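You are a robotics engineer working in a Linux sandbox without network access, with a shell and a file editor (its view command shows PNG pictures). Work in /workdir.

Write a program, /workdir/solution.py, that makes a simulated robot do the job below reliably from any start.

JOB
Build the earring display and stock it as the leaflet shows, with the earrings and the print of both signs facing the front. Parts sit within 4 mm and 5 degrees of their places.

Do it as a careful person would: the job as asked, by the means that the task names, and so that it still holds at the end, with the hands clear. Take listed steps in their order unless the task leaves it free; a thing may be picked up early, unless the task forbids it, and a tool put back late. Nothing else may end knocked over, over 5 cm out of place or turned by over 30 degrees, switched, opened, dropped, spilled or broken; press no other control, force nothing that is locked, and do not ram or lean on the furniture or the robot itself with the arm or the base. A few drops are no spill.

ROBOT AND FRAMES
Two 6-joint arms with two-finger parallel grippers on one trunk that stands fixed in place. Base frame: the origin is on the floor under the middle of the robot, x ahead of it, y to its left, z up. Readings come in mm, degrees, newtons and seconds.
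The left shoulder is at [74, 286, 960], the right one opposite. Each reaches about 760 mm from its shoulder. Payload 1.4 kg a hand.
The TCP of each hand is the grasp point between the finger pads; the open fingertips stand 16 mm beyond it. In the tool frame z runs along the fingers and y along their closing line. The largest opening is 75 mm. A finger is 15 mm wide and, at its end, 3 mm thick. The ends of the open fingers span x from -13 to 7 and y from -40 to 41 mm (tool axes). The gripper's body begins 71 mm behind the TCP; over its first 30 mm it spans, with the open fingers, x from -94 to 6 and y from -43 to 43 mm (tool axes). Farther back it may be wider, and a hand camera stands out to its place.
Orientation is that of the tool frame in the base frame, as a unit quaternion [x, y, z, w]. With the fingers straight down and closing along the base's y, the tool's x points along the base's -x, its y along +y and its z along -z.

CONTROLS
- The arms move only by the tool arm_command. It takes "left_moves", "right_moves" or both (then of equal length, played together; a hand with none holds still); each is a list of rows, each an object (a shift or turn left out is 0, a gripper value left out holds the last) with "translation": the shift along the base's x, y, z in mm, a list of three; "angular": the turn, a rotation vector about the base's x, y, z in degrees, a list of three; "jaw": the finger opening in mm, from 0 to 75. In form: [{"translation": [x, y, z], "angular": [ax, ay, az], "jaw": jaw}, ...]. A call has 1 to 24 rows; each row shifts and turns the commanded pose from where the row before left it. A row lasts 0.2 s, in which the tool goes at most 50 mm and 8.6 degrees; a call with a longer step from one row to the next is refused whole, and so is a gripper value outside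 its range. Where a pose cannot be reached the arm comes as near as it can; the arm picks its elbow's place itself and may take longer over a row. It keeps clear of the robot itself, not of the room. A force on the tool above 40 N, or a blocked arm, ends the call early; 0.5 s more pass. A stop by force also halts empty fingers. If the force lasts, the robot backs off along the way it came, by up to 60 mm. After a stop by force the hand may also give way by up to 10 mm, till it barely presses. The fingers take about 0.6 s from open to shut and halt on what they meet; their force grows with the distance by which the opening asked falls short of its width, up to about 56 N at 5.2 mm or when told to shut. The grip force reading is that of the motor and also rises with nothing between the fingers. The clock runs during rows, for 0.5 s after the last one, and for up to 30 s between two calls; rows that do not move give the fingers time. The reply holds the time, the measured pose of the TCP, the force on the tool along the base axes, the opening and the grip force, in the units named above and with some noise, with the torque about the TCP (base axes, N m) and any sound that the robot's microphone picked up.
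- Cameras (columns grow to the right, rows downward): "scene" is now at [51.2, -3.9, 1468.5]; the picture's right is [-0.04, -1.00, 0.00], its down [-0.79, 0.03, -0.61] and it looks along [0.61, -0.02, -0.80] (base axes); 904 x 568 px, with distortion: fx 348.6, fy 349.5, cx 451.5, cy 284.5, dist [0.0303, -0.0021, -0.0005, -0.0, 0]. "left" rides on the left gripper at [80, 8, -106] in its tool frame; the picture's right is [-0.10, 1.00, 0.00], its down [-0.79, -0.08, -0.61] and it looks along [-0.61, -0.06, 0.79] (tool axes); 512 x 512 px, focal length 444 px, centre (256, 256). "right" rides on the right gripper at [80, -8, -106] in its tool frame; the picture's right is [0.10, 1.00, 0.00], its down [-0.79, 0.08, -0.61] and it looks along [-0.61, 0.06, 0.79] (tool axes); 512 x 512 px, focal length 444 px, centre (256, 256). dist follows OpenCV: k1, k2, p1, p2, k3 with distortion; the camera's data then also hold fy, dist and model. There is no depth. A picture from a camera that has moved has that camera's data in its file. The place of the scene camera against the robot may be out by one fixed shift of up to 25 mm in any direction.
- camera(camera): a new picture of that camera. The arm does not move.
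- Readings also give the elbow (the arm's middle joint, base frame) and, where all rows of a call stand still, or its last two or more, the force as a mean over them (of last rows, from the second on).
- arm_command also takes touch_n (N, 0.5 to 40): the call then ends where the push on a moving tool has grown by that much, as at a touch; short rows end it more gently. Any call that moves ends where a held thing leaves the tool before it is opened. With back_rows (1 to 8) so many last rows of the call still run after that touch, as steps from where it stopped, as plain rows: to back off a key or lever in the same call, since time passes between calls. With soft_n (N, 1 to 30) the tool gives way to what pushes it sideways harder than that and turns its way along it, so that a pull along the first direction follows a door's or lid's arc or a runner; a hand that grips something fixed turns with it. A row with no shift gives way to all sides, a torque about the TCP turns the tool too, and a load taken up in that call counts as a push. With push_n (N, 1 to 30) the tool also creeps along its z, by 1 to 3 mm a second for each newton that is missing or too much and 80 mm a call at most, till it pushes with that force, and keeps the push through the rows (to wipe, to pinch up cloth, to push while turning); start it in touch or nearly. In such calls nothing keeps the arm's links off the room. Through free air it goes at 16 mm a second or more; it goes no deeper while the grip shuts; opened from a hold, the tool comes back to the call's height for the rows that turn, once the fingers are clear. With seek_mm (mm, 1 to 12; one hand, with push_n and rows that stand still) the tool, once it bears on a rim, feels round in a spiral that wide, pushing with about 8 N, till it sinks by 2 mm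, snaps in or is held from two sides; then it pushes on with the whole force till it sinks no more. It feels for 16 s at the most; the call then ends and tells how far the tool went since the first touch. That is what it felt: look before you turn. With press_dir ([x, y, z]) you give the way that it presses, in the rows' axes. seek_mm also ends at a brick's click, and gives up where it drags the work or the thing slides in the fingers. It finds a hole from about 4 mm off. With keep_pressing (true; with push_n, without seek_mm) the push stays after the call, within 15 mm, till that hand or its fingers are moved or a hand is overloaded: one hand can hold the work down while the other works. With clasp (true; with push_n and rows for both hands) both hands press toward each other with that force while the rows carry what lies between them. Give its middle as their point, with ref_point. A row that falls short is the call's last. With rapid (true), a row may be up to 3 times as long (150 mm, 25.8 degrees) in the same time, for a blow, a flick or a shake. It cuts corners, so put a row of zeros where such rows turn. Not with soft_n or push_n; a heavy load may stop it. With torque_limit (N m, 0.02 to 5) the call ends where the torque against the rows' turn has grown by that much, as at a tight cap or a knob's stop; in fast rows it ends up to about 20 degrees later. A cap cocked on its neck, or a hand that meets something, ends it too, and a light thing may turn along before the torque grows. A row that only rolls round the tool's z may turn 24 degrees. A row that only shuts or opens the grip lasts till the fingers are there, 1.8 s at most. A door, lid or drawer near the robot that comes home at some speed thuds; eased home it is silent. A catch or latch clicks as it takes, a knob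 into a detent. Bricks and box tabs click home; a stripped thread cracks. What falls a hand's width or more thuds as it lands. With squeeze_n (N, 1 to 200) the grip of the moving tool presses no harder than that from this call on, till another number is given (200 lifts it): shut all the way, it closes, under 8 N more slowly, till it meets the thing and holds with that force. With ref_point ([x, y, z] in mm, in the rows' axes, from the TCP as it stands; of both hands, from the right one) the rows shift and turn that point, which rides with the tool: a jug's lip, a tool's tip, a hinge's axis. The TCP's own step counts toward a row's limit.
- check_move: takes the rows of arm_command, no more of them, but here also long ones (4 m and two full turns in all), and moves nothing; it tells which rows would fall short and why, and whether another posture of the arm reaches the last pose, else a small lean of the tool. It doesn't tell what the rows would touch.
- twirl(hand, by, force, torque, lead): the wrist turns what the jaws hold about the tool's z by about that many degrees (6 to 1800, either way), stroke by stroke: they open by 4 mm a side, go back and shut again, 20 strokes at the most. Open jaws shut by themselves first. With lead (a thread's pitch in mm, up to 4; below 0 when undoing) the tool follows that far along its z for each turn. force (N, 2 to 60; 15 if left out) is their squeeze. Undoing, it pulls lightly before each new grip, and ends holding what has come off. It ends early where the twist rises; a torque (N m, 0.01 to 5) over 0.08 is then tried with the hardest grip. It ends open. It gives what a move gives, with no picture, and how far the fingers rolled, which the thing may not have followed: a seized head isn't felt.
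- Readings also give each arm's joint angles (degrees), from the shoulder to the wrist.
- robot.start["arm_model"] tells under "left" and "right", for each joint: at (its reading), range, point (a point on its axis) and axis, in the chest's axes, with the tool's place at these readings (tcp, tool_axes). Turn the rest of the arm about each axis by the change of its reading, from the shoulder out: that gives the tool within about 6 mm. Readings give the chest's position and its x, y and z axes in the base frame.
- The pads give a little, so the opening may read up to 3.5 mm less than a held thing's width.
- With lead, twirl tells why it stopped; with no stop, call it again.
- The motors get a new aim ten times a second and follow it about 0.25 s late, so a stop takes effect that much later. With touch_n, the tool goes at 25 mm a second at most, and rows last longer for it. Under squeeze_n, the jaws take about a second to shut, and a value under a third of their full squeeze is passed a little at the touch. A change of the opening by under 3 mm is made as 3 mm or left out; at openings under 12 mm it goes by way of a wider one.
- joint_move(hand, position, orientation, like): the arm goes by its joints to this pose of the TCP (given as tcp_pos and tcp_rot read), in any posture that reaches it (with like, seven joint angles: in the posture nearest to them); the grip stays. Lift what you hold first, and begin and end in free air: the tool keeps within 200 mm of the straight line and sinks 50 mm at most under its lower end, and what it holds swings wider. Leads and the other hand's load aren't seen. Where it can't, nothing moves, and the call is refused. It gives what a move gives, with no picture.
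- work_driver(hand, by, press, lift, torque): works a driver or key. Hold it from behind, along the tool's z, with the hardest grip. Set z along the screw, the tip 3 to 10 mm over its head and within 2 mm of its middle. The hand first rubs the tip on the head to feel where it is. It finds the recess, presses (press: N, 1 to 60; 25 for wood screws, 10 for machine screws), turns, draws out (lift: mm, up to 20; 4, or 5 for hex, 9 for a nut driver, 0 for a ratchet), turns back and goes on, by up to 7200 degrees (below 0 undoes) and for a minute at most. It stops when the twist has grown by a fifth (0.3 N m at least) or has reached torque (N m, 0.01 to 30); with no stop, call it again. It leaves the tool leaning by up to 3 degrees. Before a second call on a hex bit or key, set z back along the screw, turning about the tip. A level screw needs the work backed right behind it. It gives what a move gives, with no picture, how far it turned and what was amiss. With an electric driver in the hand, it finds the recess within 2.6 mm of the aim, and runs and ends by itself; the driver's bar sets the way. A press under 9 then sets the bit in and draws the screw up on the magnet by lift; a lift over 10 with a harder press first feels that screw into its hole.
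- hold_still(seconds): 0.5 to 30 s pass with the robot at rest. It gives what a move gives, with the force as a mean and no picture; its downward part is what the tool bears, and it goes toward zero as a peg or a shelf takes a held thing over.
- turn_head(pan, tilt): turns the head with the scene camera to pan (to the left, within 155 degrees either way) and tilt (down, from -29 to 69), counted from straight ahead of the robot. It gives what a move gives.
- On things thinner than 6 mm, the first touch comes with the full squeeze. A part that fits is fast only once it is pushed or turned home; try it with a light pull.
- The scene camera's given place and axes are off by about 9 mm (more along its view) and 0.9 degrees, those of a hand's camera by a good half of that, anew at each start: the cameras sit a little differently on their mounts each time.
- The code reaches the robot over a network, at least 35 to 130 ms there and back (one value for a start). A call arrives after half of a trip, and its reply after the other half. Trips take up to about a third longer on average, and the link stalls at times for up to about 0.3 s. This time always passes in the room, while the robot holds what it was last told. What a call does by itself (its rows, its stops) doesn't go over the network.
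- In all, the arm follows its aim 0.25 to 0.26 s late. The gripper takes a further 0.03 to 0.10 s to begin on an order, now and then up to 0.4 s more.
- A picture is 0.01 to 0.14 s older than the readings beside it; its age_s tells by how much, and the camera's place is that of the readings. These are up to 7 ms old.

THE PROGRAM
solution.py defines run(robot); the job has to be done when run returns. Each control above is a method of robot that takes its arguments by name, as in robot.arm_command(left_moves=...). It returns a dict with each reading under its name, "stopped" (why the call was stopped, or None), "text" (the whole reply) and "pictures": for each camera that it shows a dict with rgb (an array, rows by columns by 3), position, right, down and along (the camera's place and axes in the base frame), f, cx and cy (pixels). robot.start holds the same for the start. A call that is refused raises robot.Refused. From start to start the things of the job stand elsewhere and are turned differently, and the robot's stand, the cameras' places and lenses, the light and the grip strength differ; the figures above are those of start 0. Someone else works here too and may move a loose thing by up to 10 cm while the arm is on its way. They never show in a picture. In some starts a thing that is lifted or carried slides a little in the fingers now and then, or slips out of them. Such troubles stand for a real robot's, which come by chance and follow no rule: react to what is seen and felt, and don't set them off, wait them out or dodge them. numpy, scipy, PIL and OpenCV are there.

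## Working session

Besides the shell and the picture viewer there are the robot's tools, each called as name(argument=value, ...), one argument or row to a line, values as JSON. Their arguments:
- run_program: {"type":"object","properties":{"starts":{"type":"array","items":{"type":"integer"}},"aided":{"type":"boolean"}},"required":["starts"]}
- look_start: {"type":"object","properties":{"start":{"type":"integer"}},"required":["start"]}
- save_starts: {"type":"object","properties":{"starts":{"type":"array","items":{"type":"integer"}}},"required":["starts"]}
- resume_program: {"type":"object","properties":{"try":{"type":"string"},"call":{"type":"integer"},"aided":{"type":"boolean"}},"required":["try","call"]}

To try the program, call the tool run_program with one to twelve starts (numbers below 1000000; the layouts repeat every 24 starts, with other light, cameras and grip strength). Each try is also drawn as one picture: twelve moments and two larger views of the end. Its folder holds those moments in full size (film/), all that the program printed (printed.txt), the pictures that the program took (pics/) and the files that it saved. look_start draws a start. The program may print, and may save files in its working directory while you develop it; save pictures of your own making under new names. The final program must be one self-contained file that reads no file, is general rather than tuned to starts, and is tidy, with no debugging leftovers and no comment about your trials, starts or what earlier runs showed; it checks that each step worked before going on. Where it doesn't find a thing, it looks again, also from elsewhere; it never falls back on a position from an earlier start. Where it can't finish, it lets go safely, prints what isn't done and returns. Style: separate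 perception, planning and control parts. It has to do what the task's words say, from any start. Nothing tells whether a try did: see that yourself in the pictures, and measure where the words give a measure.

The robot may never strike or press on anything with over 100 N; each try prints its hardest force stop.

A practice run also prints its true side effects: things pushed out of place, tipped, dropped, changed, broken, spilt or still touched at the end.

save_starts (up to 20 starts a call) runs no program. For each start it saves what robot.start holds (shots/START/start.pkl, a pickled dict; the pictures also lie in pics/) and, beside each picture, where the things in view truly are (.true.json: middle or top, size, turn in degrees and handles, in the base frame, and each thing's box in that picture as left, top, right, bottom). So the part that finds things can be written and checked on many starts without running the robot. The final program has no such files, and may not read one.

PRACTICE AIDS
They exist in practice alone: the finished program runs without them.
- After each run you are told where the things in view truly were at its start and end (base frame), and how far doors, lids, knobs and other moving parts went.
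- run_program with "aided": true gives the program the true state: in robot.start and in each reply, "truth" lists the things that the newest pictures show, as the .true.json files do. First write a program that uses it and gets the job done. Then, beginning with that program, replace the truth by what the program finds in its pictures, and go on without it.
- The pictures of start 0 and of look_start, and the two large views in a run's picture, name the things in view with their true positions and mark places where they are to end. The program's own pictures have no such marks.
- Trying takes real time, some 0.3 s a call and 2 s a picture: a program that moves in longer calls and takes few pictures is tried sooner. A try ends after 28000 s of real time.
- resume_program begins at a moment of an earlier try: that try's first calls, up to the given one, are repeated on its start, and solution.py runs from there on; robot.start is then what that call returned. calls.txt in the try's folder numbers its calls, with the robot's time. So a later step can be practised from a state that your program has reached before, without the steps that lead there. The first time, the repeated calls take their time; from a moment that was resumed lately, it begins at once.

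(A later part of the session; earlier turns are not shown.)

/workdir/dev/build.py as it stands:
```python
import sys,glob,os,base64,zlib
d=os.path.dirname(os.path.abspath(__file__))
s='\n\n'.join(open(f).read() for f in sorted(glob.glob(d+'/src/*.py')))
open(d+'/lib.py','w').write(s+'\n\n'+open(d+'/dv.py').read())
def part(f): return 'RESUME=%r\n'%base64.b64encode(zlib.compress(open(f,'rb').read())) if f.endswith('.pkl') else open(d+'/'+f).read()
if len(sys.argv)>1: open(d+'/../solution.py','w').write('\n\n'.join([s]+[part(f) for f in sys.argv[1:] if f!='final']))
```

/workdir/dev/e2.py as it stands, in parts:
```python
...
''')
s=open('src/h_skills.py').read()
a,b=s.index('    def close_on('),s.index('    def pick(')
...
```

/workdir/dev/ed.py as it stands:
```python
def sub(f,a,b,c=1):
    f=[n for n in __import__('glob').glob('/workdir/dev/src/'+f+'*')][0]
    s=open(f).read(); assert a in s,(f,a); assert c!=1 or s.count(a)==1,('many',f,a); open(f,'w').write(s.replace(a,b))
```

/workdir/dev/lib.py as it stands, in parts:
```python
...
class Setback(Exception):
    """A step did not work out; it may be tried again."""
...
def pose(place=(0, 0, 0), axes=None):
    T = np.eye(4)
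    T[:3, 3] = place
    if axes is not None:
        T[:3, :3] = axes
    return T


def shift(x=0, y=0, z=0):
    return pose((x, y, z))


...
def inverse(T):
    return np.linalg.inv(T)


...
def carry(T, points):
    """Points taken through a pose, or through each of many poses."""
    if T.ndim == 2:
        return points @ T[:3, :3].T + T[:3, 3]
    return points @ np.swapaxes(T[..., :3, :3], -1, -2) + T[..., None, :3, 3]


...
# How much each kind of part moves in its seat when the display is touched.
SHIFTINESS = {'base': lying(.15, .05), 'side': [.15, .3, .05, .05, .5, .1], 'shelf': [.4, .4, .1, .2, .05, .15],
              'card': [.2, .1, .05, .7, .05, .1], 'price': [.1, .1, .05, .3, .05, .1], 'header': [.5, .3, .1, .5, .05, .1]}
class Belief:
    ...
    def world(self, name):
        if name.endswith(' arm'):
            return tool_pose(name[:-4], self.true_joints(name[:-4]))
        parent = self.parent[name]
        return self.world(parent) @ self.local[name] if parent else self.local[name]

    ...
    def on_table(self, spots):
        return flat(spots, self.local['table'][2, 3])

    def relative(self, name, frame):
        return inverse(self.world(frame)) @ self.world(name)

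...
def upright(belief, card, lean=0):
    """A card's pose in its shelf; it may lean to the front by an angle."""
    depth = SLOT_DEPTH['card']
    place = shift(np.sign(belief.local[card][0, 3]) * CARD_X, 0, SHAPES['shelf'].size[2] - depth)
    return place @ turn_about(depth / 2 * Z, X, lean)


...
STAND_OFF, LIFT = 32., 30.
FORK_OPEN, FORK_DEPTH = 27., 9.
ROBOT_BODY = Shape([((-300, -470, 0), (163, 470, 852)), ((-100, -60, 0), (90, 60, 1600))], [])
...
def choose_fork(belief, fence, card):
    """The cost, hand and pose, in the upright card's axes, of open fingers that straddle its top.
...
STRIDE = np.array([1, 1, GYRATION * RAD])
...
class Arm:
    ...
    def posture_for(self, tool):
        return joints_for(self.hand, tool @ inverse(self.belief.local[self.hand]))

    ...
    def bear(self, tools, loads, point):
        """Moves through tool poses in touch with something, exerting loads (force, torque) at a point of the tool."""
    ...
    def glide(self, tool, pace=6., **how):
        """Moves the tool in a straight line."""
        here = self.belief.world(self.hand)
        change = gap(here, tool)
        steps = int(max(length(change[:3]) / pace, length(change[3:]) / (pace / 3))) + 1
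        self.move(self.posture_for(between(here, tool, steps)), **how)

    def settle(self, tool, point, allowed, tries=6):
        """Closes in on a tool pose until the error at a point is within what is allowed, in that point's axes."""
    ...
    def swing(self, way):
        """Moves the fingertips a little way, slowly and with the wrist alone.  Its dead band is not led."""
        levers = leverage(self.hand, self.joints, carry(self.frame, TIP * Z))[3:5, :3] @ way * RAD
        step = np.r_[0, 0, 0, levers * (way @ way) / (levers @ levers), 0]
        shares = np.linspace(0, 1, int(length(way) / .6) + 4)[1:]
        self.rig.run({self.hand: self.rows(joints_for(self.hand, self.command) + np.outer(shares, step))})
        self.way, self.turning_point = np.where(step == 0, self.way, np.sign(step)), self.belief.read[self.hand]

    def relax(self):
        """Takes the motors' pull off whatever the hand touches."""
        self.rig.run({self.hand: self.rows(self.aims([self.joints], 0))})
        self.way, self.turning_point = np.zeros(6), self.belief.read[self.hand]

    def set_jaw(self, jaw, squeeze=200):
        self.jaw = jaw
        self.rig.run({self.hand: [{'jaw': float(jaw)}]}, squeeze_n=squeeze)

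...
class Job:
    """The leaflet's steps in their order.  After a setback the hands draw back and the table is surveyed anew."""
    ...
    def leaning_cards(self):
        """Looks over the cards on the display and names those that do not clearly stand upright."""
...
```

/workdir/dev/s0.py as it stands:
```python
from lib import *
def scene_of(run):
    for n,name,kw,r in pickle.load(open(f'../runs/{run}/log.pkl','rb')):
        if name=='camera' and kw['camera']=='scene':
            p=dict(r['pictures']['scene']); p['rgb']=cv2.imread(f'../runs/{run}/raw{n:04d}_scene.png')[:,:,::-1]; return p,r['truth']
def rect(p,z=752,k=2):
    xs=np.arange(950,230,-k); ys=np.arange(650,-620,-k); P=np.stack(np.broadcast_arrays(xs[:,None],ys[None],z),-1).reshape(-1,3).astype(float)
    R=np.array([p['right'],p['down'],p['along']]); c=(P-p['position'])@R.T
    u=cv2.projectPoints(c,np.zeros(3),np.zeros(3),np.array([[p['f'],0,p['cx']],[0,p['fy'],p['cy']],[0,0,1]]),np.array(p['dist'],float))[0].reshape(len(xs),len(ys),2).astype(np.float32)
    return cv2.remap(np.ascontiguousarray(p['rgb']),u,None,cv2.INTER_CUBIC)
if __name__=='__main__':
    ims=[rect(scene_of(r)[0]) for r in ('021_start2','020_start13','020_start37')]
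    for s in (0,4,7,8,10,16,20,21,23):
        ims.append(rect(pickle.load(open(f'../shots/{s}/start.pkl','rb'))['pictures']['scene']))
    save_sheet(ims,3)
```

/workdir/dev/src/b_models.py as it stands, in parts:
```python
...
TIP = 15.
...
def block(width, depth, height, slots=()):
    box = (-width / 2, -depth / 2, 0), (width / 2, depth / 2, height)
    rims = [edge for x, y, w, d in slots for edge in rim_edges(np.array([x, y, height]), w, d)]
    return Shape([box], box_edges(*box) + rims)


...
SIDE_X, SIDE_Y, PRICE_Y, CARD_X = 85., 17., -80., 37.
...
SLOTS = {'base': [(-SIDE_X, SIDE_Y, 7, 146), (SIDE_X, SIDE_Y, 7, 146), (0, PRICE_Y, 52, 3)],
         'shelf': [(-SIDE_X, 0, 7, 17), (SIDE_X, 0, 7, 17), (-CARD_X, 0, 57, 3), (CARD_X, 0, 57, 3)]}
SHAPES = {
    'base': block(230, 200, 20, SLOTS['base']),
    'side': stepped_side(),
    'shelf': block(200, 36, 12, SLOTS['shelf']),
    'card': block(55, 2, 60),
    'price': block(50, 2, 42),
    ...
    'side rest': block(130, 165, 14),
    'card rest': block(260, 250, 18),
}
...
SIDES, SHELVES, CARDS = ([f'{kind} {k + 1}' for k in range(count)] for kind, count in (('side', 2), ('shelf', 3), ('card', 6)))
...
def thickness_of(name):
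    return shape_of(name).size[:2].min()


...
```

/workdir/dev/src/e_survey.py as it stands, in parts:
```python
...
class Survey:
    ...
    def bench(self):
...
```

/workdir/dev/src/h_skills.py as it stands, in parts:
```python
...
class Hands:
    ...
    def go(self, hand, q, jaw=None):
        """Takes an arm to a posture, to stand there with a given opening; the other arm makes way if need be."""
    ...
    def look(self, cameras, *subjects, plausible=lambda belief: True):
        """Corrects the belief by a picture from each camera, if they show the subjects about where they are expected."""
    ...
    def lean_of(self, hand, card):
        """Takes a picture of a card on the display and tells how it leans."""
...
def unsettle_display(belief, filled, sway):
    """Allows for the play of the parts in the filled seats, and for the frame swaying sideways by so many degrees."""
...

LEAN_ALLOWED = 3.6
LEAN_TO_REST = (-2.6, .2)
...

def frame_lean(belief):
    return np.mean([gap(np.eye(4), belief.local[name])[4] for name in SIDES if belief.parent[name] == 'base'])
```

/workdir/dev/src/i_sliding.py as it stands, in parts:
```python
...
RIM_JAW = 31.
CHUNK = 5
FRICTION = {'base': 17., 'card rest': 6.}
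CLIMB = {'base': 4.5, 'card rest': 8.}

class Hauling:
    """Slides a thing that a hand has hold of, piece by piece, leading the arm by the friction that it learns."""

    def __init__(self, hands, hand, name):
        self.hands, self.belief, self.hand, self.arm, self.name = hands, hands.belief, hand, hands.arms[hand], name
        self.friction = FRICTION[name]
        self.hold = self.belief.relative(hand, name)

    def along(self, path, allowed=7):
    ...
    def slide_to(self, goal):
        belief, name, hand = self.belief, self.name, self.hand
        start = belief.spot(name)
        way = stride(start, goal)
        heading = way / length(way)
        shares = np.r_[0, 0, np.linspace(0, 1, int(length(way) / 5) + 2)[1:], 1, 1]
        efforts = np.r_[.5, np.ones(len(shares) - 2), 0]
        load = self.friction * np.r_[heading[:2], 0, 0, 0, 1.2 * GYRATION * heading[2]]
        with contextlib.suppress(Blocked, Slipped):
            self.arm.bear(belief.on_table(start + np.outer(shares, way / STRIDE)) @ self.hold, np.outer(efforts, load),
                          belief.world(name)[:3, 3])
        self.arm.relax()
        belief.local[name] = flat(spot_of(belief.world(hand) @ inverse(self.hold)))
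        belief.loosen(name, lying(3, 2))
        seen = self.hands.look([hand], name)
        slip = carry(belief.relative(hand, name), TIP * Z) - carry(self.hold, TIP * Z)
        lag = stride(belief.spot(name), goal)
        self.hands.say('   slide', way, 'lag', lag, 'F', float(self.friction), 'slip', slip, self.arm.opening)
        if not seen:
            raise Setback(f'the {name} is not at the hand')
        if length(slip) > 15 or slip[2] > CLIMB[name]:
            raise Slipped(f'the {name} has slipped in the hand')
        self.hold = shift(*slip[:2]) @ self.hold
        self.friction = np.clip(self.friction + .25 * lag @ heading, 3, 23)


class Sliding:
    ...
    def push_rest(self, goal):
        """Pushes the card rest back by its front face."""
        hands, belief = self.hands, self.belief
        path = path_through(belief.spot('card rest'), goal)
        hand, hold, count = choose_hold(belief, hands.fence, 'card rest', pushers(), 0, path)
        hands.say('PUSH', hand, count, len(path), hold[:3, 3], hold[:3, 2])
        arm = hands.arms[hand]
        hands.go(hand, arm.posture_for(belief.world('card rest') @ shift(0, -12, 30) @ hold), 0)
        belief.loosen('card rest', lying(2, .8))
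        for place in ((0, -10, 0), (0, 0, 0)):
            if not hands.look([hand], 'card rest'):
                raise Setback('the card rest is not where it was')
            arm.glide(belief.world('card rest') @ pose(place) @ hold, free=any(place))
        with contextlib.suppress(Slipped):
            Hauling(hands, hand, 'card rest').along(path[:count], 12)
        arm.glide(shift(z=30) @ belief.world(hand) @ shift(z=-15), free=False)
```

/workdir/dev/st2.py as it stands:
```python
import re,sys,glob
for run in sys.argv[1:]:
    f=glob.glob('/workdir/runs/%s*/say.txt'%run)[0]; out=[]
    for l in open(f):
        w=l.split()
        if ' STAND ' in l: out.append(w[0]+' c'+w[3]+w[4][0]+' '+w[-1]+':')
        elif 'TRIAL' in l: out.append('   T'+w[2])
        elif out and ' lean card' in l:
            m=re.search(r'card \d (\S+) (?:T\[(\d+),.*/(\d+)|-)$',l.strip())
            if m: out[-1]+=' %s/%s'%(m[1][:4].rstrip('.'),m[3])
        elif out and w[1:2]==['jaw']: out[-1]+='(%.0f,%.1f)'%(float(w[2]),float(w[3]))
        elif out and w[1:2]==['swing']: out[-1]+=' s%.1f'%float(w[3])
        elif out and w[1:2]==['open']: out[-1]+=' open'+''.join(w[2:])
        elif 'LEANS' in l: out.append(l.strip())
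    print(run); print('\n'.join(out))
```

View /tmp/s.png

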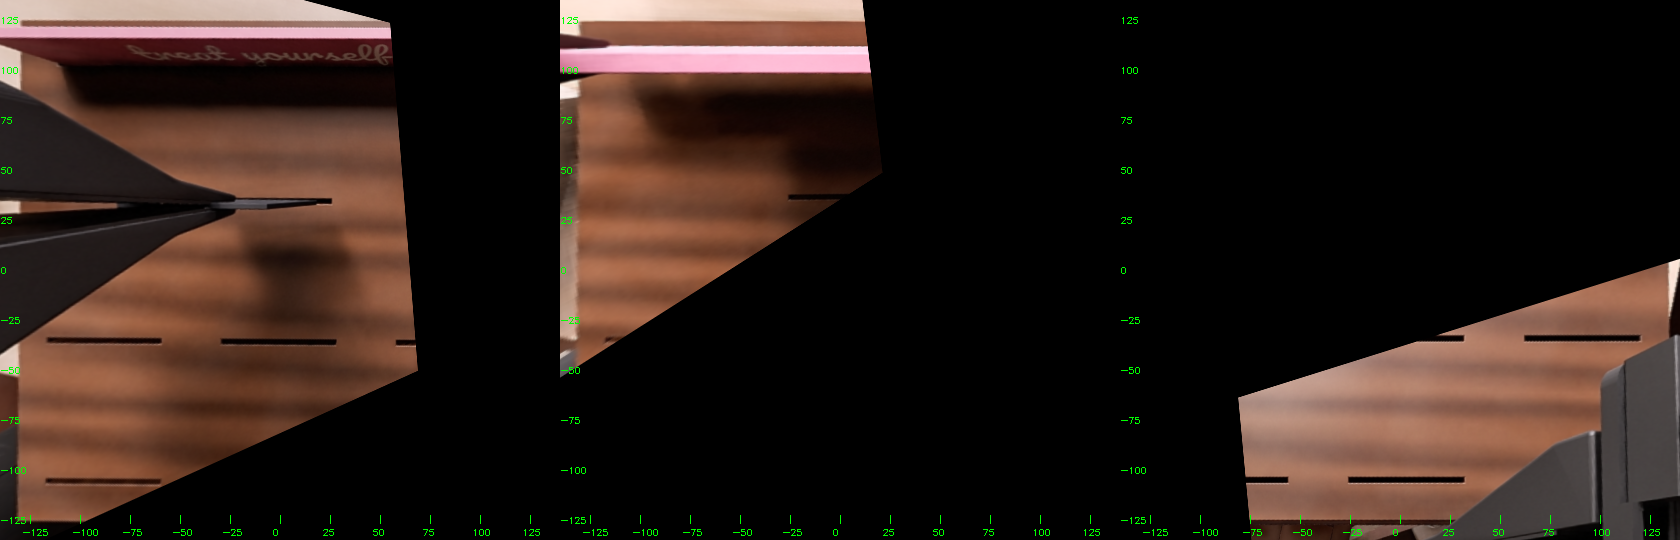

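```bash
cd /workdir/dev; python3 - <<'E'
from ed import sub
sub('b_m',"""         'shelf': [(-SIDE_X, 0, 7, 17), (SIDE_X, 0, 7, 17), (-CARD_X, 0, 57, 3), (CARD_X, 0, 57, 3)]}""",
"""         'shelf': [(-SIDE_X, 0, 7, 17), (SIDE_X, 0, 7, 17), (-CARD_X, 0, 57, 3), (CARD_X, 0, 57, 3)],
         'card rest': [*[(x, y, 57, 3) for y in (-105.5, -35.5) for x in (-87, 0, 87)], (0, 35, 52, 3), (0, 105.5, 222, 6)]}""")
sub('b_m',"block(260, 250, 18)","block(260, 250, 18, SLOTS['card rest'])")
sub('c_b',"'shelf': [.4, .4, .1, .2, .05, .15]","'shelf': [.4, .4, .1, .02, .05, .15]")
sub('i_s',"""FRICTION = {'base': 17., 'card rest': 6.}
""","""FRICTION = {'base': 17., 'card rest': 5.}
""")
sub('i_s',"""    def __init__(self, hands, hand, name):
        self.hands, self.belief, self.hand, self.arm, self.name = hands, hands.belief, hand, hands.arms[hand], name
        self.friction = FRICTION[name]
""","""    def __init__(self, hands, hand, name, pushing=False):
        self.hands, self.belief, self.hand, self.arm, self.name = hands, hands.belief, hand, hands.arms[hand], name
        self.friction, self.pushing, self.chunk = (3., True, 3) if pushing else (FRICTION[name], False, 5)
""")
s=open('src/i_sliding.py').read().replace('CHUNK = 5\n','').replace('CHUNK','self.chunk'); open('src/i_sliding.py','w').write(s)
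sub('i_s',"""        self.hold = shift(*slip[:2]) @ self.hold
""","""        self.hold = shift(*slip[:2]) @ self.hold
""")
sub('i_s',"""        for place in ((0, -10, 0), (0, 0, 0)):
            if not hands.look([hand], 'card rest'):
                raise Setback('the card rest is not where it was')
            arm.glide(belief.world('card rest') @ pose(place) @ hold, free=any(place))
        with contextlib.suppress(Slipped):
            Hauling(hands, hand, 'card rest').along(path[:count], 12)
""","""        for away in (10, 4, -1):
            if not hands.look([hand], 'card rest'):
                raise Setback('the card rest is not where it was')
            arm.glide(belief.world('card rest') @ shift(y=-away) @ hold, free=away > 0)
        with contextlib.suppress(Slipped):
            Hauling(hands, hand, 'card rest', hold).along(path[:count], 12)
""")
sub('i_s',"""    def __init__(self, hands, hand, name, pushing=False):
        self.hands, self.belief, self.hand, self.arm, self.name = hands, hands.belief, hand, hands.arms[hand], name
        self.friction, self.pushing, self.chunk = (3., True, 3) if pushing else (FRICTION[name], False, 5)
        self.hold = self.belief.relative(hand, name)
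""","""    def __init__(self, hands, hand, name, pusher=None):
        \"\"\"A hand that only pushes is not held down by the thing; 'pusher' is the pose in which it is to stay.\"\"\"
        self.hands, self.belief, self.hand, self.arm, self.name = hands, hands.belief, hand, hands.arms[hand], name
        self.hold, self.friction, self.chunk, self.sink = self.belief.relative(hand, name), FRICTION[name], 5, None
        if pusher is not None:
            self.hold, self.friction, self.chunk, self.sink = pusher, 3., 3, 1.5
""")
sub('i_s',"""            self.arm.bear(belief.on_table(start + np.outer(shares, way / STRIDE)) @ self.hold, np.outer(efforts, load),
                          belief.world(name)[:3, 3])
""","""            tools = belief.on_table(start + np.outer(shares, way / STRIDE)) @ shift(z=-(self.sink or 0)) @ self.hold
            self.arm.bear(tools, np.outer(efforts, load), belief.world(name)[:3, 3])
""")
sub('i_s',"""        self.hold = shift(*slip[:2]) @ self.hold
""","""        self.hold = shift(*slip[:2]) @ self.hold
        if self.sink is not None:
            self.sink = np.clip(self.sink + .6 * slip[2], 0, 6)
""")
s=open('src/h_skills.py').read()
a=s.index("LEAN_ALLOWED = 3.6"); b=s.index("def frame_lean")
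s=s[:a]+'''LEAN_ALLOWED, LEAN_TO_REST = 3.9, .9


class Righting:
    """Stands a leaning card up with the inside of a finger, slowly and with no touch on the display."""

    def __init__(self, hands, card, hand, fork):
        self.hands, self.belief, self.card, self.hand, self.fork = hands, hands.belief, card, hand, fork
        self.arm, self.slant = hands.arms[hand], FORK_DEPTH * abs(fork[2, 1])

    def place(self):
        return self.belief.world(self.belief.parent[self.card]) @ upright(self.belief, self.card)

    def lean(self):
        return self.hands.lean_of(self.hand, self.card)

    def offset(self):
        """How far behind the upright card's top the middle between the fingers lies."""
        top = SHAPES['card'].size[2] - FORK_DEPTH / 2
        return carry(inverse(self.place()) @ self.belief.world(self.hand) @ inverse(self.fork), top * Z)[1]

    def lean_left(self, way):
        """How far a finger still lets the card lean to its side; at the top, a millimetre makes a degree."""
        return (self.arm.opening - self.slant - thickness_of(self.card)) / 2 - way * self.offset()

    def come_to(self, tool):
        self.arm.glide(tool, 4)
        self.arm.settle(tool, tool @ shift(z=TIP), np.array([4, 1.5, 2, 3, 3, 2]), 4)
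        self.arm.relax()

    def run(self):
        """Tells whether the card had to be touched."""
        self.hands.go(self.hand, self.arm.posture_for(shift(z=STAND_OFF) @ self.place() @ self.fork), FORK_OPEN)
        unsettle_display(self.belief, self.hands.filled, .5)
        for height in (FORK_DEPTH + 5, 0):
            self.lean()
            self.come_to(shift(z=height) @ self.place() @ self.fork)
        lean = self.lean()
        self.centre()
        self.arm.set_jaw(FORK_NARROW + self.slant, squeeze=5)
        for _ in range(6):
            lean = self.lean()
            if lean is not None and abs(lean) < LEAN_ALLOWED:
                break
            self.push(1 if lean is None else np.sign(lean))
            self.centre()
        self.arm.set_jaw(FORK_OPEN, squeeze=5)
        self.arm.glide(shift(z=STAND_OFF) @ self.belief.world(self.hand), 4)

    def centre(self):
        for _ in range(3):
            if abs(self.offset()) > 1:
                self.arm.swing(-self.offset() * self.place()[:3, 1])
        self.hands.say('      open')

    def push(self, way):
        """Pushes the card's top back (way 1) or forward (-1) until it is about to tip upright by itself."""
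        for _ in range(14):
            left = self.lean_left(way)
            if left < 3.5:
                lean = self.lean()
                left = self.lean_left(way)
                self.hands.say('      pushed', left)
                if left < -2.5 or (left if lean is None else way * lean) < LEAN_TO_REST:
                    return
            self.arm.swing(way * np.clip(left - 2.5, 1, 3) * self.place()[:3, 1])


'''+s[b:]
open('src/h_skills.py','w').write(s)
sub('f_p',"FORK_OPEN, FORK_DEPTH = 27., 9.","FORK_OPEN, FORK_NARROW, FORK_DEPTH = 27., 18., 9.")
E
cat > exp.py <<'E'
class Exp(Righting):
    def run(self):
        self.hands.go(self.hand, self.arm.posture_for(shift(z=STAND_OFF) @ self.place() @ self.fork), FORK_OPEN)
        unsettle_display(self.belief, self.hands.filled, .5)
        for height in (FORK_DEPTH + 5, 0):
            self.lean(); self.come_to(shift(z=height) @ self.place() @ self.fork)
        self.lean(); self.centre(); self.arm.set_jaw(FORK_NARROW + self.slant, squeeze=5)
        for k in range(6):
            self.hands.say('TRIAL',k); lean=self.lean()
            if lean is not None and abs(lean)<LEAN_ALLOWED:
                for _ in range(5):
                    if self.lean_left(-1)>-2.5: self.arm.swing(-min(self.lean_left(-1)+3.5,5)*self.place()[:3,1])
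                self.centre(); lean=self.lean()
            self.push(1 if lean is None else np.sign(lean)); self.centre()
        self.lean()
        self.arm.set_jaw(FORK_OPEN, squeeze=5)
        self.arm.glide(shift(z=STAND_OFF) @ self.belief.world(self.hand), 4)
def _tidy(self):
    self.leaning_cards()
    for card in CARDS:
        cost, hand, fork = choose_fork(self.belief, self.bench.fence, card)
        self.hands.say('STAND', card, hand, cost, fork[:3, 3], fork[:3, 2])
        if np.isfinite(cost): Exp(self.hands,card,hand,fork).run()
    self.leaning_cards()
Job.tidy_cards=_tidy
E
sed -i "s/        elif out and w\[1:2\]==\['swing'\]/        elif out and w[1:2]==['pushed']: out[-1]+='(%.1f)'%float(w[2])\n&/" st2.py
python3 build.py dv.py exp.py rec.py; python3 -c "import lib"; cat src/e_survey.py
```

```text
# ======================================================================================
# Perception: surveying the table with the scene camera
# ======================================================================================

GRAIN = 2.
MAP_CORNER, MAP_SHAPE = np.array([900., 700.]), (350, 700)
LOOSE_THINGS = ['card rest', 'side rest', 'base', *SHELVES]
IN_REST = {'side': [.3, .6, .1, .1, .6, .2], 'other': [.6, .3, .1, 1.5, .1, .4]}


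def map_places(cells):
    return MAP_CORNER - GRAIN * cells


def map_cells(points):
    return (MAP_CORNER - points[..., :2]) / GRAIN


def loose_shelves(belief):
    return [name for name in SHELVES if belief.parent[name] == 'table']


def stencil(kind):
    """A filter that answers to a thing seen from above: to its dark slots, or to a rest's dark outline."""
    shape = SHAPES[kind]
    steps = GRAIN * np.arange(-(length(shape.size) // (2 * GRAIN) + 8), length(shape.size) // (2 * GRAIN) + 9)

    def box(x, y, width, depth, grown=0):
        across, along = (np.clip((size / 2 + grown - np.abs(steps + middle)) / GRAIN + .5, 0, 1)
                         for middle, size in ((x, width), (y, depth)))
        return np.outer(across, along)

    whole = (0, 0, *shape.size[:2])
    if kind in SLOTS:
        dark = sum(box(*slot) / np.sqrt(box(*slot).sum()) for slot in SLOTS[kind])
        light = box(*whole, -3) - sum(box(*slot, 4) for slot in SLOTS[kind]).clip(0, 1)
        return (dark / dark.sum() - 1.5 * light / light.sum()).astype(np.float32)
    dark, light = box(*whole) - box(*whole, -10), box(*whole, 12) - box(*whole)
    return (dark / dark.sum() - light / light.sum()).astype(np.float32)


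class Survey:
    """One picture of the scene camera, and a map of the table made from it."""

    def __init__(self, belief, picture):
        self.belief = belief
        head = pose(picture['position'], np.c_[picture['right'], picture['down'], picture['along']])
        head[:3, :3] = Rotation.from_matrix(head[:3, :3]).as_matrix()
        belief.loosen('scene camera', SCENE_SPREAD * min(.3, .05 + length(gap(belief.local['head'], head)[3:]) / 60))
        belief.local['head'] = head
        focal, centre, rgb = picture['f'], (picture['cx'], picture['cy']), np.ascontiguousarray(picture['rgb'])
        lens, plain = (np.array([[focal, 0, centre[0]], [0, fy, centre[1]], [0, 0, 1]]) for fy in (picture.get('fy', focal), focal))
        rgb = cv2.undistort(rgb, lens, np.array(picture.get('dist', np.zeros(5)), float), None, plain)
        self.view = View(belief, 'scene', rgb, focal, centre, rgb.shape[1::-1])

    def colours_at(self, points):
        pixels = self.view.project(carry(inverse(self.belief.world(self.view.frame)), points))
        return cv2.remap(self.view.image, pixels.astype(np.float32), None, cv2.INTER_LINEAR, borderMode=cv2.BORDER_REPLICATE)

    def from_above(self, height):
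        """The logarithm of each colour, mapped for a plane at a height over the table."""
        places = map_places(np.moveaxis(np.indices(MAP_SHAPE), 0, -1))
        return np.log(15 + self.colours_at(np.dstack([places, np.full(MAP_SHAPE, self.belief.world('table')[2, 3] + height)])))

    def proposals(self, kind, count=8):
        """The spots that look most like a kind of thing."""
        light = self.from_above(SHAPES[kind].size[2] * (1 if kind in SLOTS else .5))[..., 1]
        if kind in SLOTS:
            feature = cv2.morphologyEx(light, cv2.MORPH_BLACKHAT, np.ones((7, 7), np.uint8)).clip(0, .35)
        else:
            feature = (np.percentile(light, 75) - light).clip(.35, .9).astype(np.float32)
        pattern = cv2.GaussianBlur(stencil(kind), (0, 0), .8)
        yaws = np.arange(0, 360 if kind == 'base' else 180, 2.5)
        middle = (len(pattern) - 1) / 2
        turned = (cv2.warpAffine(pattern, cv2.getRotationMatrix2D((middle, middle), yaw, 1), pattern.shape) for yaw in yaws)
        scores = np.array([cv2.filter2D(feature, -1, kernel, borderType=cv2.BORDER_REPLICATE) for kernel in turned])
        best, spots = scores.max(0), []
        for _ in range(count):
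            cell = np.array(np.unravel_index(best.argmax(), MAP_SHAPE))
            spots.append(np.r_[map_places(cell), yaws[scores[:, cell[0], cell[1]].argmax()]])
            cv2.circle(best, cell[::-1].tolist(), 12, -9., -1)
        return spots

    def fit(self, belief, name):
        names = belief.family(name)
        return Fit(belief, lambda guess: dots_of_things(guess, [self.view], names))

    def in_place(self, name):
        """Whether a thing still is about where it was last seen."""
        trial = self.belief.copy()
        trial.loosen(name, lying(2, .7))
        return self.fit(trial, name).share() > .45

    def search(self, name, others):
        """Looks for a thing all over the table, where none of the others is."""
        belief, kind, trials = self.belief, kind_of(name), []
        spots = [spot for spot in self.proposals(kind, 12)
                 if all(apart(name, spot, other, belief.spot(other)) > -8 for other in others)]
        for spot, spin in itertools.product(spots[:2], {'shelf': [0], 'card rest': [0, 90, 180, 270]}.get(kind, [0, 180])):
            trial = belief.copy()
            trial.sighted(name, spot + (0, 0, spin), self.view.frame)
            trial.loosen(name, lying(6, 3) * (kind not in SLOTS))
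            for part, rest, place in SUPPLY:
                if rest == name and part not in trial.parent:
                    trial.put(part, rest, place, IN_REST.get(kind_of(part), IN_REST['other']))
            trials.append(trial)
        if name in belief.parent and belief.riders(name):
            trials.append(belief.copy())
            trials[-1].loosen(name, lying(45, 4))
        best = max((self.fit(trial, name) for trial in trials), key=Fit.share, default=None)
        self.note(name, best, spots)
        if best is None or best.share() < .42:
            return False
        belief.adopt(best.belief)
        belief.loosen(name, lying(2, .7))
        return True

    def note(self, *args):
        pass

    def locate(self):
        """Brings the places of all that lies on the table up to date, and tells what was not found."""
        lying_about = [name for name in LOOSE_THINGS if self.belief.parent.get(name, 'table') == 'table']
        found = [name for name in lying_about if name in self.belief.parent and self.in_place(name)]
        for name in lying_about:
            if name not in found and self.search(name, found):
                found.append(name)
        return [name for name in lying_about if name not in found]

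    def card_colours(self):
        """The two greenest cards are teal, the two reddest pink."""
        face = grid(np.arange(-22, 23, 4), (-1,), np.arange(24, 57, 4))
        colours = self.colours_at(np.array([carry(self.belief.world(card), face) for card in CARDS]))
        redness = np.median(np.log((colours[..., 0] + 15) / (colours[..., 1] + 15)), axis=1)
        return {CARDS[k]: colour for k, colour in zip(redness.argsort(), ('teal', 'teal', 'white', 'white', 'pink', 'pink'))}

    def bench(self):
        belief, logs = self.belief, self.from_above(0)
        points = np.vstack([carry(belief.world(name), grid(*shape_of(name).bounds.T)) for name in belief.things()])
        (front, right, _), (back, left, _) = points.min(0), points.max(0)
        (first_row, first), (_, last) = map_cells(np.array([[front + 15, left], [front, right]])).clip(0, None).astype(int)
        # The light drops most at the lower rim of the table's front edge.
        light = np.median(logs.mean(2)[first_row:, first:last], axis=1)
        edge = map_places(first_row + 3 + (light[:-6] - light[6:]).argmax())[0] + 12
        smooth = cv2.GaussianBlur(logs, (0, 0), 1)
        busy = np.hypot(*np.gradient(smooth, axis=(0, 1))).max(2) > .045
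        for name in loose_shelves(belief):
            outline = map_cells(carry(belief.world(name), shape_of(name).footprint() * (1.15, 2.1, 1)))
            busy &= cv2.fillConvexPoly(np.ones(MAP_SHAPE, np.uint8), outline[:, ::-1].astype(np.int32), 0) > 0
        (far_row, beside), (near_row, _) = map_cells(np.array([[back - 30, left + 25], [edge + 15, 0]])).clip(0, None).astype(int)
        left += 25 + GRAIN * np.argmax(np.r_[busy[far_row:near_row, beside::-1].sum(0) > 3, True])
        return Bench(min(edge, front), back, left, right, belief.world('table')[2, 3], busy)


class Bench:
    """The patch of table that the job's things take up.  All that lies beyond it is to be left alone."""

    def __init__(self, front, back, left, right, top, busy):
        self.front, self.left, self.right = front, left, right
        self.free = GRAIN * cv2.distanceTransform((~busy).astype(np.uint8), cv2.DIST_L2, 3)
        self.fence = Shape([((back + 25, -2000, 0), (2000, 2000, 2000)), ((290, -2000, 0), (2000, right - 105, 1300)),
                            ((330, self.left, 0), (2000, 2000, top + 90))], [])

    def beyond_front(self, points):
        return self.front - points[..., 0]

    def room(self, points):
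        """How far points are from the end of the bare table."""
        rows, columns = np.moveaxis(map_cells(points).astype(int).clip(0, np.subtract(MAP_SHAPE, 1)), -1, 0)
        return np.min([self.free[rows, columns] - 2, -self.beyond_front(points),
                       self.left - points[..., 1], points[..., 1] - self.right], axis=0)
```

```bash
cd /workdir/dev; python3 - <<'E'
from ed import sub
sub('b_m',"""(CARD_X, 0, 57, 3)],
         'card rest': [*[(x, y, 57, 3) for y in (-105.5, -35.5) for x in (-87, 0, 87)], (0, 35, 52, 3), (0, 105.5, 222, 6)]}""",
"""(CARD_X, 0, 57, 3)]}
REST_SLOTS = [*[(x, y, 57, 3) for y in (-105.5, -35.5) for x in (-87, 0, 87)], (0, 35, 52, 3), (0, 105.5, 222, 6)]""")
sub('b_m',"SLOTS['card rest']","REST_SLOTS")
E
python3 build.py dv.py exp.py rec.py; cat s1.py; ls ../shots | tr '\n' ' '
```

```text
from s0 import *
def fresh(q=None):
    B=Belief()
    for h in HANDS: B.read[h]=PARKED[h].copy(); B.opening[h]=75
    return B
def errs(B,T):
    out=''
    L=truth_list(T)
    for n in LOOSE_THINGS:
        if n not in B.parent: out+=' %s:NONE'%n; continue
        c=[t for k,t in L if k==kind_of(n)]
        if not c: out+=' %s:?'%n; continue
        sp=B.spot(n); t=min(c,key=lambda t:length(sp[:2]-t['centre'][:2])); out+=' %s:%s'%(n.replace('shelf','s'),fmt([np.r_[sp[:2]-t['centre'][:2],wrap(sp[2]-t['yaw'],180 if 'shelf' in n else 360)].round().astype(int)]))
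    return out
def fmt(a): return ' '.join(np.array2string(x,precision=1,separator=',').replace(' ','') for x in a)
if __name__=='__main__':
    ims=[]
    for run in sys.argv[1:]:
        p,T=scene_of(run); B=fresh(); t=time.time(); S=Survey(B,p); sh=[]; Survey.note=lambda s,n,b,sp:sh.append(b.share() if b else 0)
        miss=S.locate(); print(run,miss,np.array(sh),errs(B,T),'t%.1f'%(time.time()-t))
        if not miss:
            be=S.bench(); c=S.card_colours(); print('   ',be.front,''.join(c[k][0] for k in CARDS),[S.in_place(n) for n in LOOSE_THINGS])
            f=Fit(B,lambda g:dots_of_things(g,[S.view],g.things())); ims.append(draw_fit(S.view,[f],2)[300:850,400:1500]); ims.append(cv2.resize(np.dstack([(be.free*6).clip(0,255).astype(np.uint8)]*3),(1100,550)))
    save_sheet(ims[:4],2)
0 1 10 11 12 13 14 15 16 17 18 19 2 20 21 22 23 3 4 5 6 7 8 9 
```

```bash
cd /workdir/dev; export OMP_NUM_THREADS=1; python3 s1.py $(cd ../runs; ls -d 02[6789]* 020* 021*) 2>&1 | cut -c1-200
```

```text
020_start13 [] [0.66 0.77 0.8  0.79 0.75 0.73]  card rest:? side rest:? base:[-4,-5,-1] s 1:[-4,-3,-1] s 2:[2,-5,-1] s 3:[1,-3,-1] t7.6
    276.0 twptpw [np.True_, np.True_, np.True_, np.True_, np.True_, np.True_]
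020_start37 [] [0.65 0.74 0.77 0.76 0.76 0.7 ]  card rest:? side rest:? base:[-10,-10,0] s 1:[-11,-10,0] s 2:[-9,-9,-1] s 3:[-9,-9,0] t7.5
    268.0 twptpw [np.True_, np.True_, np.True_, np.True_, np.True_, np.True_]
020_start61 [] [0.64 0.76 0.8  0.77 0.73 0.69]  card rest:? side rest:? base:[-3,6,0] s 1:[-4,5,0] s 2:[-5,7,0] s 3:[-5,5,0] t7.6
    274.0 twptpw [np.True_, np.True_, np.True_, np.True_, np.True_, np.True_]
021_start2 [] [0.63 0.71 0.75 0.76 0.74 0.74]  card rest:? side rest:? base:[3,15,1] s 1:[2,14,1] s 2:[1,15,1] s 3:[2,16,1] t7.4
    384.0 twptpw [np.True_, np.True_, np.True_, np.True_, np.True_, np.True_]
026_start2 [] [0.63 0.7  0.75 0.75 0.74 0.71]  card rest:? side rest:? base:[4,16,0] s 1:[3,14,1] s 2:[3,16,1] s 3:[2,16,1] t7.3
    386.0 twptpw [np.True_, np.True_, np.True_, np.True_, np.True_, np.True_]
026_start5 [] [0.65 0.71 0.83 0.75 0.78 0.73]  card rest:? side rest:? base:[-6,11,0] s 1:[-7,10,0] s 2:[-6,9,1] s 3:[-8,10,0] t7.7
    315.30556685899444 twptpw [np.True_, np.True_, np.True_, np.True_, np.True_, np.True_]
027_start26 [] [0.59 0.68 0.66 0.75 0.75 0.73]  card rest:? side rest:? base:[-8,-3,0] s 1:[-6,0,0] s 2:[-9,-2,0] s 3:[-5,-2,0] t7.5
    362.0 twptpw [np.True_, np.True_, np.True_, np.True_, np.True_, np.True_]
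027_start32 [] [0.61 0.72 0.75 0.77 0.74 0.72]  card rest:? side rest:? base:[0,21,1] s 1:[-1,19,1] s 2:[-4,21,1] s 3:[-4,18,0] t7.9
    368.0 twptpw [np.True_, np.True_, np.True_, np.True_, np.True_, np.True_]
027_start5 [] [0.66 0.73 0.82 0.78 0.74 0.72]  card rest:? side rest:? base:[-6,11,0] s 1:[-6,9,1] s 2:[-7,11,0] s 3:[-8,10,0] t7.6
    315.41054355427445 twptpw [np.True_, np.True_, np.True_, np.True_, np.True_, np.True_]
028_start27 [] [0.62 0.7  0.74 0.76 0.75 0.73]  card rest:[5,3,0] side rest:? base:[4,4,1] s 1:[3,2,0] s 2:[3,3,0] s 3:[1,4,0] t7.8
    384.0 twptpw [np.True_, np.True_, np.True_, np.True_, np.True_, np.True_]
028_start31 [] [0.61 0.68 0.74 0.7  0.71 0.69]  card rest:? side rest:? base:[2,13,1] s 1:[1,11,0] s 2:[0,13,1] s 3:[-1,12,0] t7.6
    324.0 twptpw [np.True_, np.True_, np.True_, np.True_, np.True_, np.True_]
028_start50 [] [0.62 0.76 0.81 0.77 0.75 0.74]  card rest:? side rest:? base:[3,8,1] s 1:[1,8,1] s 2:[2,7,1] s 3:[1,8,1] t7.8
    374.0 twptpw [np.True_, np.True_, np.True_, np.True_, np.True_, np.True_]
029_start52 [] [0.66 0.72 0.76 0.69 0.74 0.68]  card rest:? side rest:? base:[-3,5,2] s 1:[-9,2,1] s 2:[-9,5,1] s 3:[-4,2,1] t7.6
    328.0 twptpw [np.True_, np.True_, np.True_, np.True_, np.True_, np.True_]
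```

run_program(
  starts=[52],
  aided=true,
)

```text
start 52: the program ran to its end; ended at 1942 s after 1270 calls; force stops 0; side effects: none; picture: runs/030_start52/film.png
truly, at the start (base frame, mm): display base middle [550.0, -24.0, 750.0], turned -92.0 degrees; stepped side middle [619.0, 245.0, 851.0], turned -82.0 degrees; stepped side middle [630.0, 165.0, 851.0], turned -82.0 degrees; display shelf middle [376.0, 219.0, 746.0], turned -101.0 degrees; display shelf middle [495.0, 230.0, 746.0], turned -93.0 degrees; display shelf middle [385.0, -39.0, 746.0], turned -91.0 degrees; pink earring card middle [526.0, -326.0, 774.0], turned -78.0 degrees; teal earring card middle [440.0, -255.0, 774.0], turned -78.0 degrees; white earring card middle [543.0, -412.0, 774.0], turned -78.0 degrees; pink earring card middle [475.0, -426.0, 774.0], turned -78.0 degrees; teal earring card middle [508.0, -241.0, 774.0], turned -78.0 degrees; white earring card middle [457.0, -341.0, 774.0], turned -78.0 degrees; header sign middle [665.0, -298.0, 766.0], turned -78.0 degrees; price sign middle [596.0, -312.0, 765.0], turned -78.0 degrees; card rest middle [562.0, -319.0, 749.0], turned -78.0 degrees; floor fan vanes middle [487.0, -716.0, 990.0], turned to 0.0 degrees (shut 0.0, open 180.0)
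truly, at the end (base frame, mm): display base middle [383.0, -52.0, 750.0], turned -90.0 degrees; stepped side middle [400.0, 33.0, 855.0], turned -90.0 degrees; stepped side middle [400.0, -137.0, 855.0], turned -90.0 degrees; display shelf middle [432.0, -52.0, 870.0], turned -90.0 degrees; display shelf middle [348.0, -52.0, 786.0], turned -90.0 degrees; display shelf middle [390.0, -52.0, 828.0], turned -90.0 degrees; pink earring card middle [344.0, -14.0, 813.0], turned -90.0 degrees; teal earring card middle [427.0, -15.0, 897.0], turned -90.0 degrees; white earring card middle [386.0, -14.0, 855.0], turned -90.0 degrees; pink earring card middle [386.0, -89.0, 855.0], turned -90.0 degrees; teal earring card middle [343.0, -89.0, 813.0], turned -90.0 degrees; white earring card middle [427.0, -89.0, 897.0], turned -90.0 degrees; header sign middle [462.0, -52.0, 958.0], turned -90.0 degrees; price sign middle [303.0, -51.0, 769.0], turned -91.0 degrees; candle lid middle [450.0, 485.0, 748.0], turned -90.0 degrees; candle lid middle [450.0, 570.0, 748.0], turned -90.0 degrees
truly, parts that move: floor fan vanes turns from 0 (shut) to 180 (open) degrees: 0 at the start, 0 to 0 on the way, 0 at the end
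Setback: the left camera does not find the base.
```

```bash
cd /workdir/dev; python3 st2.py 030_start52; grep -n "DRAW\|PUSH\|slide\|search\|Setback\|BAD" ../runs/030_start52/say.txt | cut -c1-140 | tail -32
```

```text
030_start52
745 LEANS [6.3, 6.2, -0.0, 6.2, 6.2, 6.1] ['/6', '/6', '/0', '/6', '/6', '/6']
745 c1r [0.,0.3,-0.9]: 5.47/6 5.75/6 5.70/6 open
   T0 5.77/6 -0.1/0(1.8) open
   T1 -0.1/0 open 5.86/6 None/2(3.0) -0.2/2(3.0) open
   T2 6.12/6 1.58/1(2.6) -0.4/1(1.0) open
   T3 6.21/6 0.84/0(2.3) open
   T4 6.38/6 2.54/2(3.3) 2.58/2(3.4) -0.8/1(1.0) open
   T5 -1.8/2 open 5.64/4 0.58/0(2.9) open 0.64/0
826 c2r [0.,0.3,-0.9]: 6.22/6 6.33/6 6.29/6 open
   T0 6.38/6 2.21/2(2.6) 2.23/2(2.7) 2.13/2(2.6) -0.7/1(0.4) open
   T1 5.46/5 2.09/1(2.7) 0.08/1(1.1) open
   T2 4.98/4 0.91/0(2.5) -1.8/2(2.4) open
   T3 -1.7/2 open 6.56/6 0.30/1(1.2) open
   T4 6.77/6 0.29/0(2.2) open
   T5 -1.7/3 open 6.80/6 0.61/0(1.9) open 6.92/6
905 c3r [0.,0.1,-1.]: -0.1/0 0.00/0 0.65/0 open
   T0 0.48/0 open 6.14/6 3.81/4(3.2) 3.47/3(3.0) 0.02/0(0.1) open
   T1 -0.1/0 open 6.18/6 2.11/2(2.1) -0.3/0(1.0) open
   T2 -2.3/2 open 4.62/4 2.00/2(1.9) -0.5/1(0.9) open
   T3 0.04/0 open None/6 0.92/3(2.5) 0.95/1(1.2) -0.1/0(0.3) open
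   T4 5.83/5 2.54/2(2.1) 0.20/0(0.6) open
   T5 6.19/6 3.92/4(3.4) 3.87/4(3.4) 3.63/4(3.3) -0.4/0(-0.0) open 6.30/6
1011 c4r [0.,0.1,-1.]: 6.80/6 6.50/6 6.55/6 open
   T0 6.53/6 3.92/3(3.4) 0.23/0(0.5) open
   T1 6.61/6 2.11/2(2.2) 2.47/2(2.2) 2.50/1(1.9) -1.9/2(-0.9) open
   T2 4.15/3 3.22/2(2.7) 0.48/0(1.5) open
   T3 -2.5/3 open 6.41/6 4.10/4(3.5) 3.38/3(2.8) 3.39/3(2.7) -0.6/1(-0.2) open
   T4 5.76/5 1.11/0(1.7) 1.61/1(1.7) 1.74/1(1.7) -0.9/1(-0.5) open
   T5 4.91/4 0.87/0(1.1) open -2.4/3
1100 c5r [0.,0.1,-1.]: 6.22/6 6.34/6 6.32/6 open
   T0 6.43/6 2.33/3(2.5) 0.28/0(0.9) open
   T1 6.24/6 4.38/4(3.4) 4.79/4(3.4) 2.95/3(2.5) 1.12/2(1.7) 2.32/0(0.7) -0.5/1(-0.0) open
   T2 5.85/5 1.47/2(1.6) 0.16/0(1.1) open
   T3 6.36/6 3.77/3(2.8) 3.62/3(2.8) 0.14/0(0.8) open
   T4 6.34/6 None/3(2.4) 1.70/2(1.9) -0.3/0(0.2) open
   T5 -0.0/0 open 6.25/6 3.58/3(2.8) 1.86/1(1.3) 0.74/1(1.2) open 5.64/5
1195 c6r [0.,0.1,-1.]: 6.12/6 5.92/6 6.09/6 open
   T0 6.14/6 -4.1/4(1.1) open
   T1 -6.0/6 5.91/6(3.0) open
   T2 5.65/6 -1.4/1(2.7) open
   T3 3.96/4 -0.7/1(3.0) open
   T4 None/3 -3.6/4(1.7) open
   T5 -6.1/6 5.92/6(2.7) open 5.59/6
1266 LEANS [6.3, 5.8, 5.9, 6.1, 6.2, 6.0] ['/6', '/6', '/6', '/6', '/6', '/6']
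1:   search card rest 0.67 [ 560. -316.  -77.]
2:   search side rest 0.71 [614. 213. -81.]
3:   search base 0.74 [545. -18. -90.]
4:   search shelf 1 0.70 [379. -37.  90.]
5:   search shelf 2 0.73 [484. 235.  88.]
6:   search shelf 3 0.69 [365. 221.  80.]
7:12   look 0.68 s4.6 card rest=0.61/79 side rest=0.24/12 base=0.70/164 shelf 1=0.70/80 shelf 2=0.71/33 shelf 3=0.00/0 BAD
8:Setback: the left camera does not find the base.
17:71    slide [-35.5,-4.7,0.9] lag [-14.6,-2.5,0.5] F 17.00 slip [0.6,-6.7,0.3] 26.60
18:74    slide [-37.3,-4.9,0.5] lag [-9.2,-2.1,0.1] F 20.70 slip [-1.6,-5.3,-2.6] 26.60
19:77    slide [-39.8,-8.5,0.9] lag [4.6,-4.7,-0.4] F 23.00 slip [2.,7.8,0.8] 26.60
20:80    slide [-33.7,-12.7,0.5] lag [4.1,-3.7,0.5] F 22.12 slip [0.,7.6,0.6] 26.60
21:83    slide [-31.9,-9.6,0.7] lag [-1.2,-2.6,1.] F 21.50 slip [-0.,-0.4,0.4] 26.60
22:86    slide [-15.6,-4.9,1.1] lag [1.7,-0.8,0.2] F 21.98 slip [-0.,-1.1,0.5] 26.60
138:532 DRAW card 5 right 1.49 [0.,0.,61.] [0.,0.,-1.]
140:549    slide [-38.6,-8.,-0.1] lag [0.3,1.3,-0.] F 5.00 slip [0.3,0.1,0.4] 1.10
141:552    slide [-38.3,-6.6,-0.1] lag [0.7,0.5,-0.2] F 4.85 slip [0.3,-0.,1.7] 1.10
142:555    slide [-37.9,-7.5,-0.2] lag [-2.2,0.7,-2.4] F 4.65 slip [-0.4,-0.3,0.5] 1.10
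143:558    slide [-40.8,-7.3,-2.4] lag [1.6,1.2,-0.1] F 5.16 slip [-0.5,0.2,0.6] 1.10
144:561    slide [-6.1,-0.4,-0.1] lag [-0.9,0.6,-0.6] F 4.71 slip [0.4,-0.1,0.3] 1.10
182:707 PUSH right 23 23 [4.1,-129.5,23.1] [-0.3,-0.,-1.]
183:721    slide [22.1,7.1,-0.4] lag [6.9,-0.6,0.1] F 3.00 slip [-3.5,-0.,3.8] 0.00
184:724    slide [22.1,2.7,0.1] lag [2.6,-3.6,0.3] F 4.60 slip [-0.3,0.,2.] 0.00
185:727    slide [25.3,1.3,0.3] lag [-0.6,-2.7,-0.3] F 5.13 slip [2.,-0.8,0.6] 0.00
186:730    slide [22.1,2.2,-0.3] lag [2.5,-1.9,-1.3] F 4.94 slip [1.2,-1.3,-0.9] 0.00
187:733    slide [25.3,3.,-1.3] lag [-2.5,-0.3,-2.8] F 5.52 slip [-0.4,0.2,-2.2] 0.00
188:736    slide [20.2,4.6,-2.8] lag [1.1,-5.8,-2.3] F 4.92 slip [3.9,1.1,-1.] 0.00
189:739    slide [23.9,-0.9,-2.3] lag [-0.1,-0.3,-4.2] F 4.94 slip [-5.2,0.7,-1.2] 0.00
190:742    slide [15.1,3.,-4.2] lag [0.6,-8.6,-3.8] F 5.03 slip [4.7,-0.5,-0.6] 0.00
```

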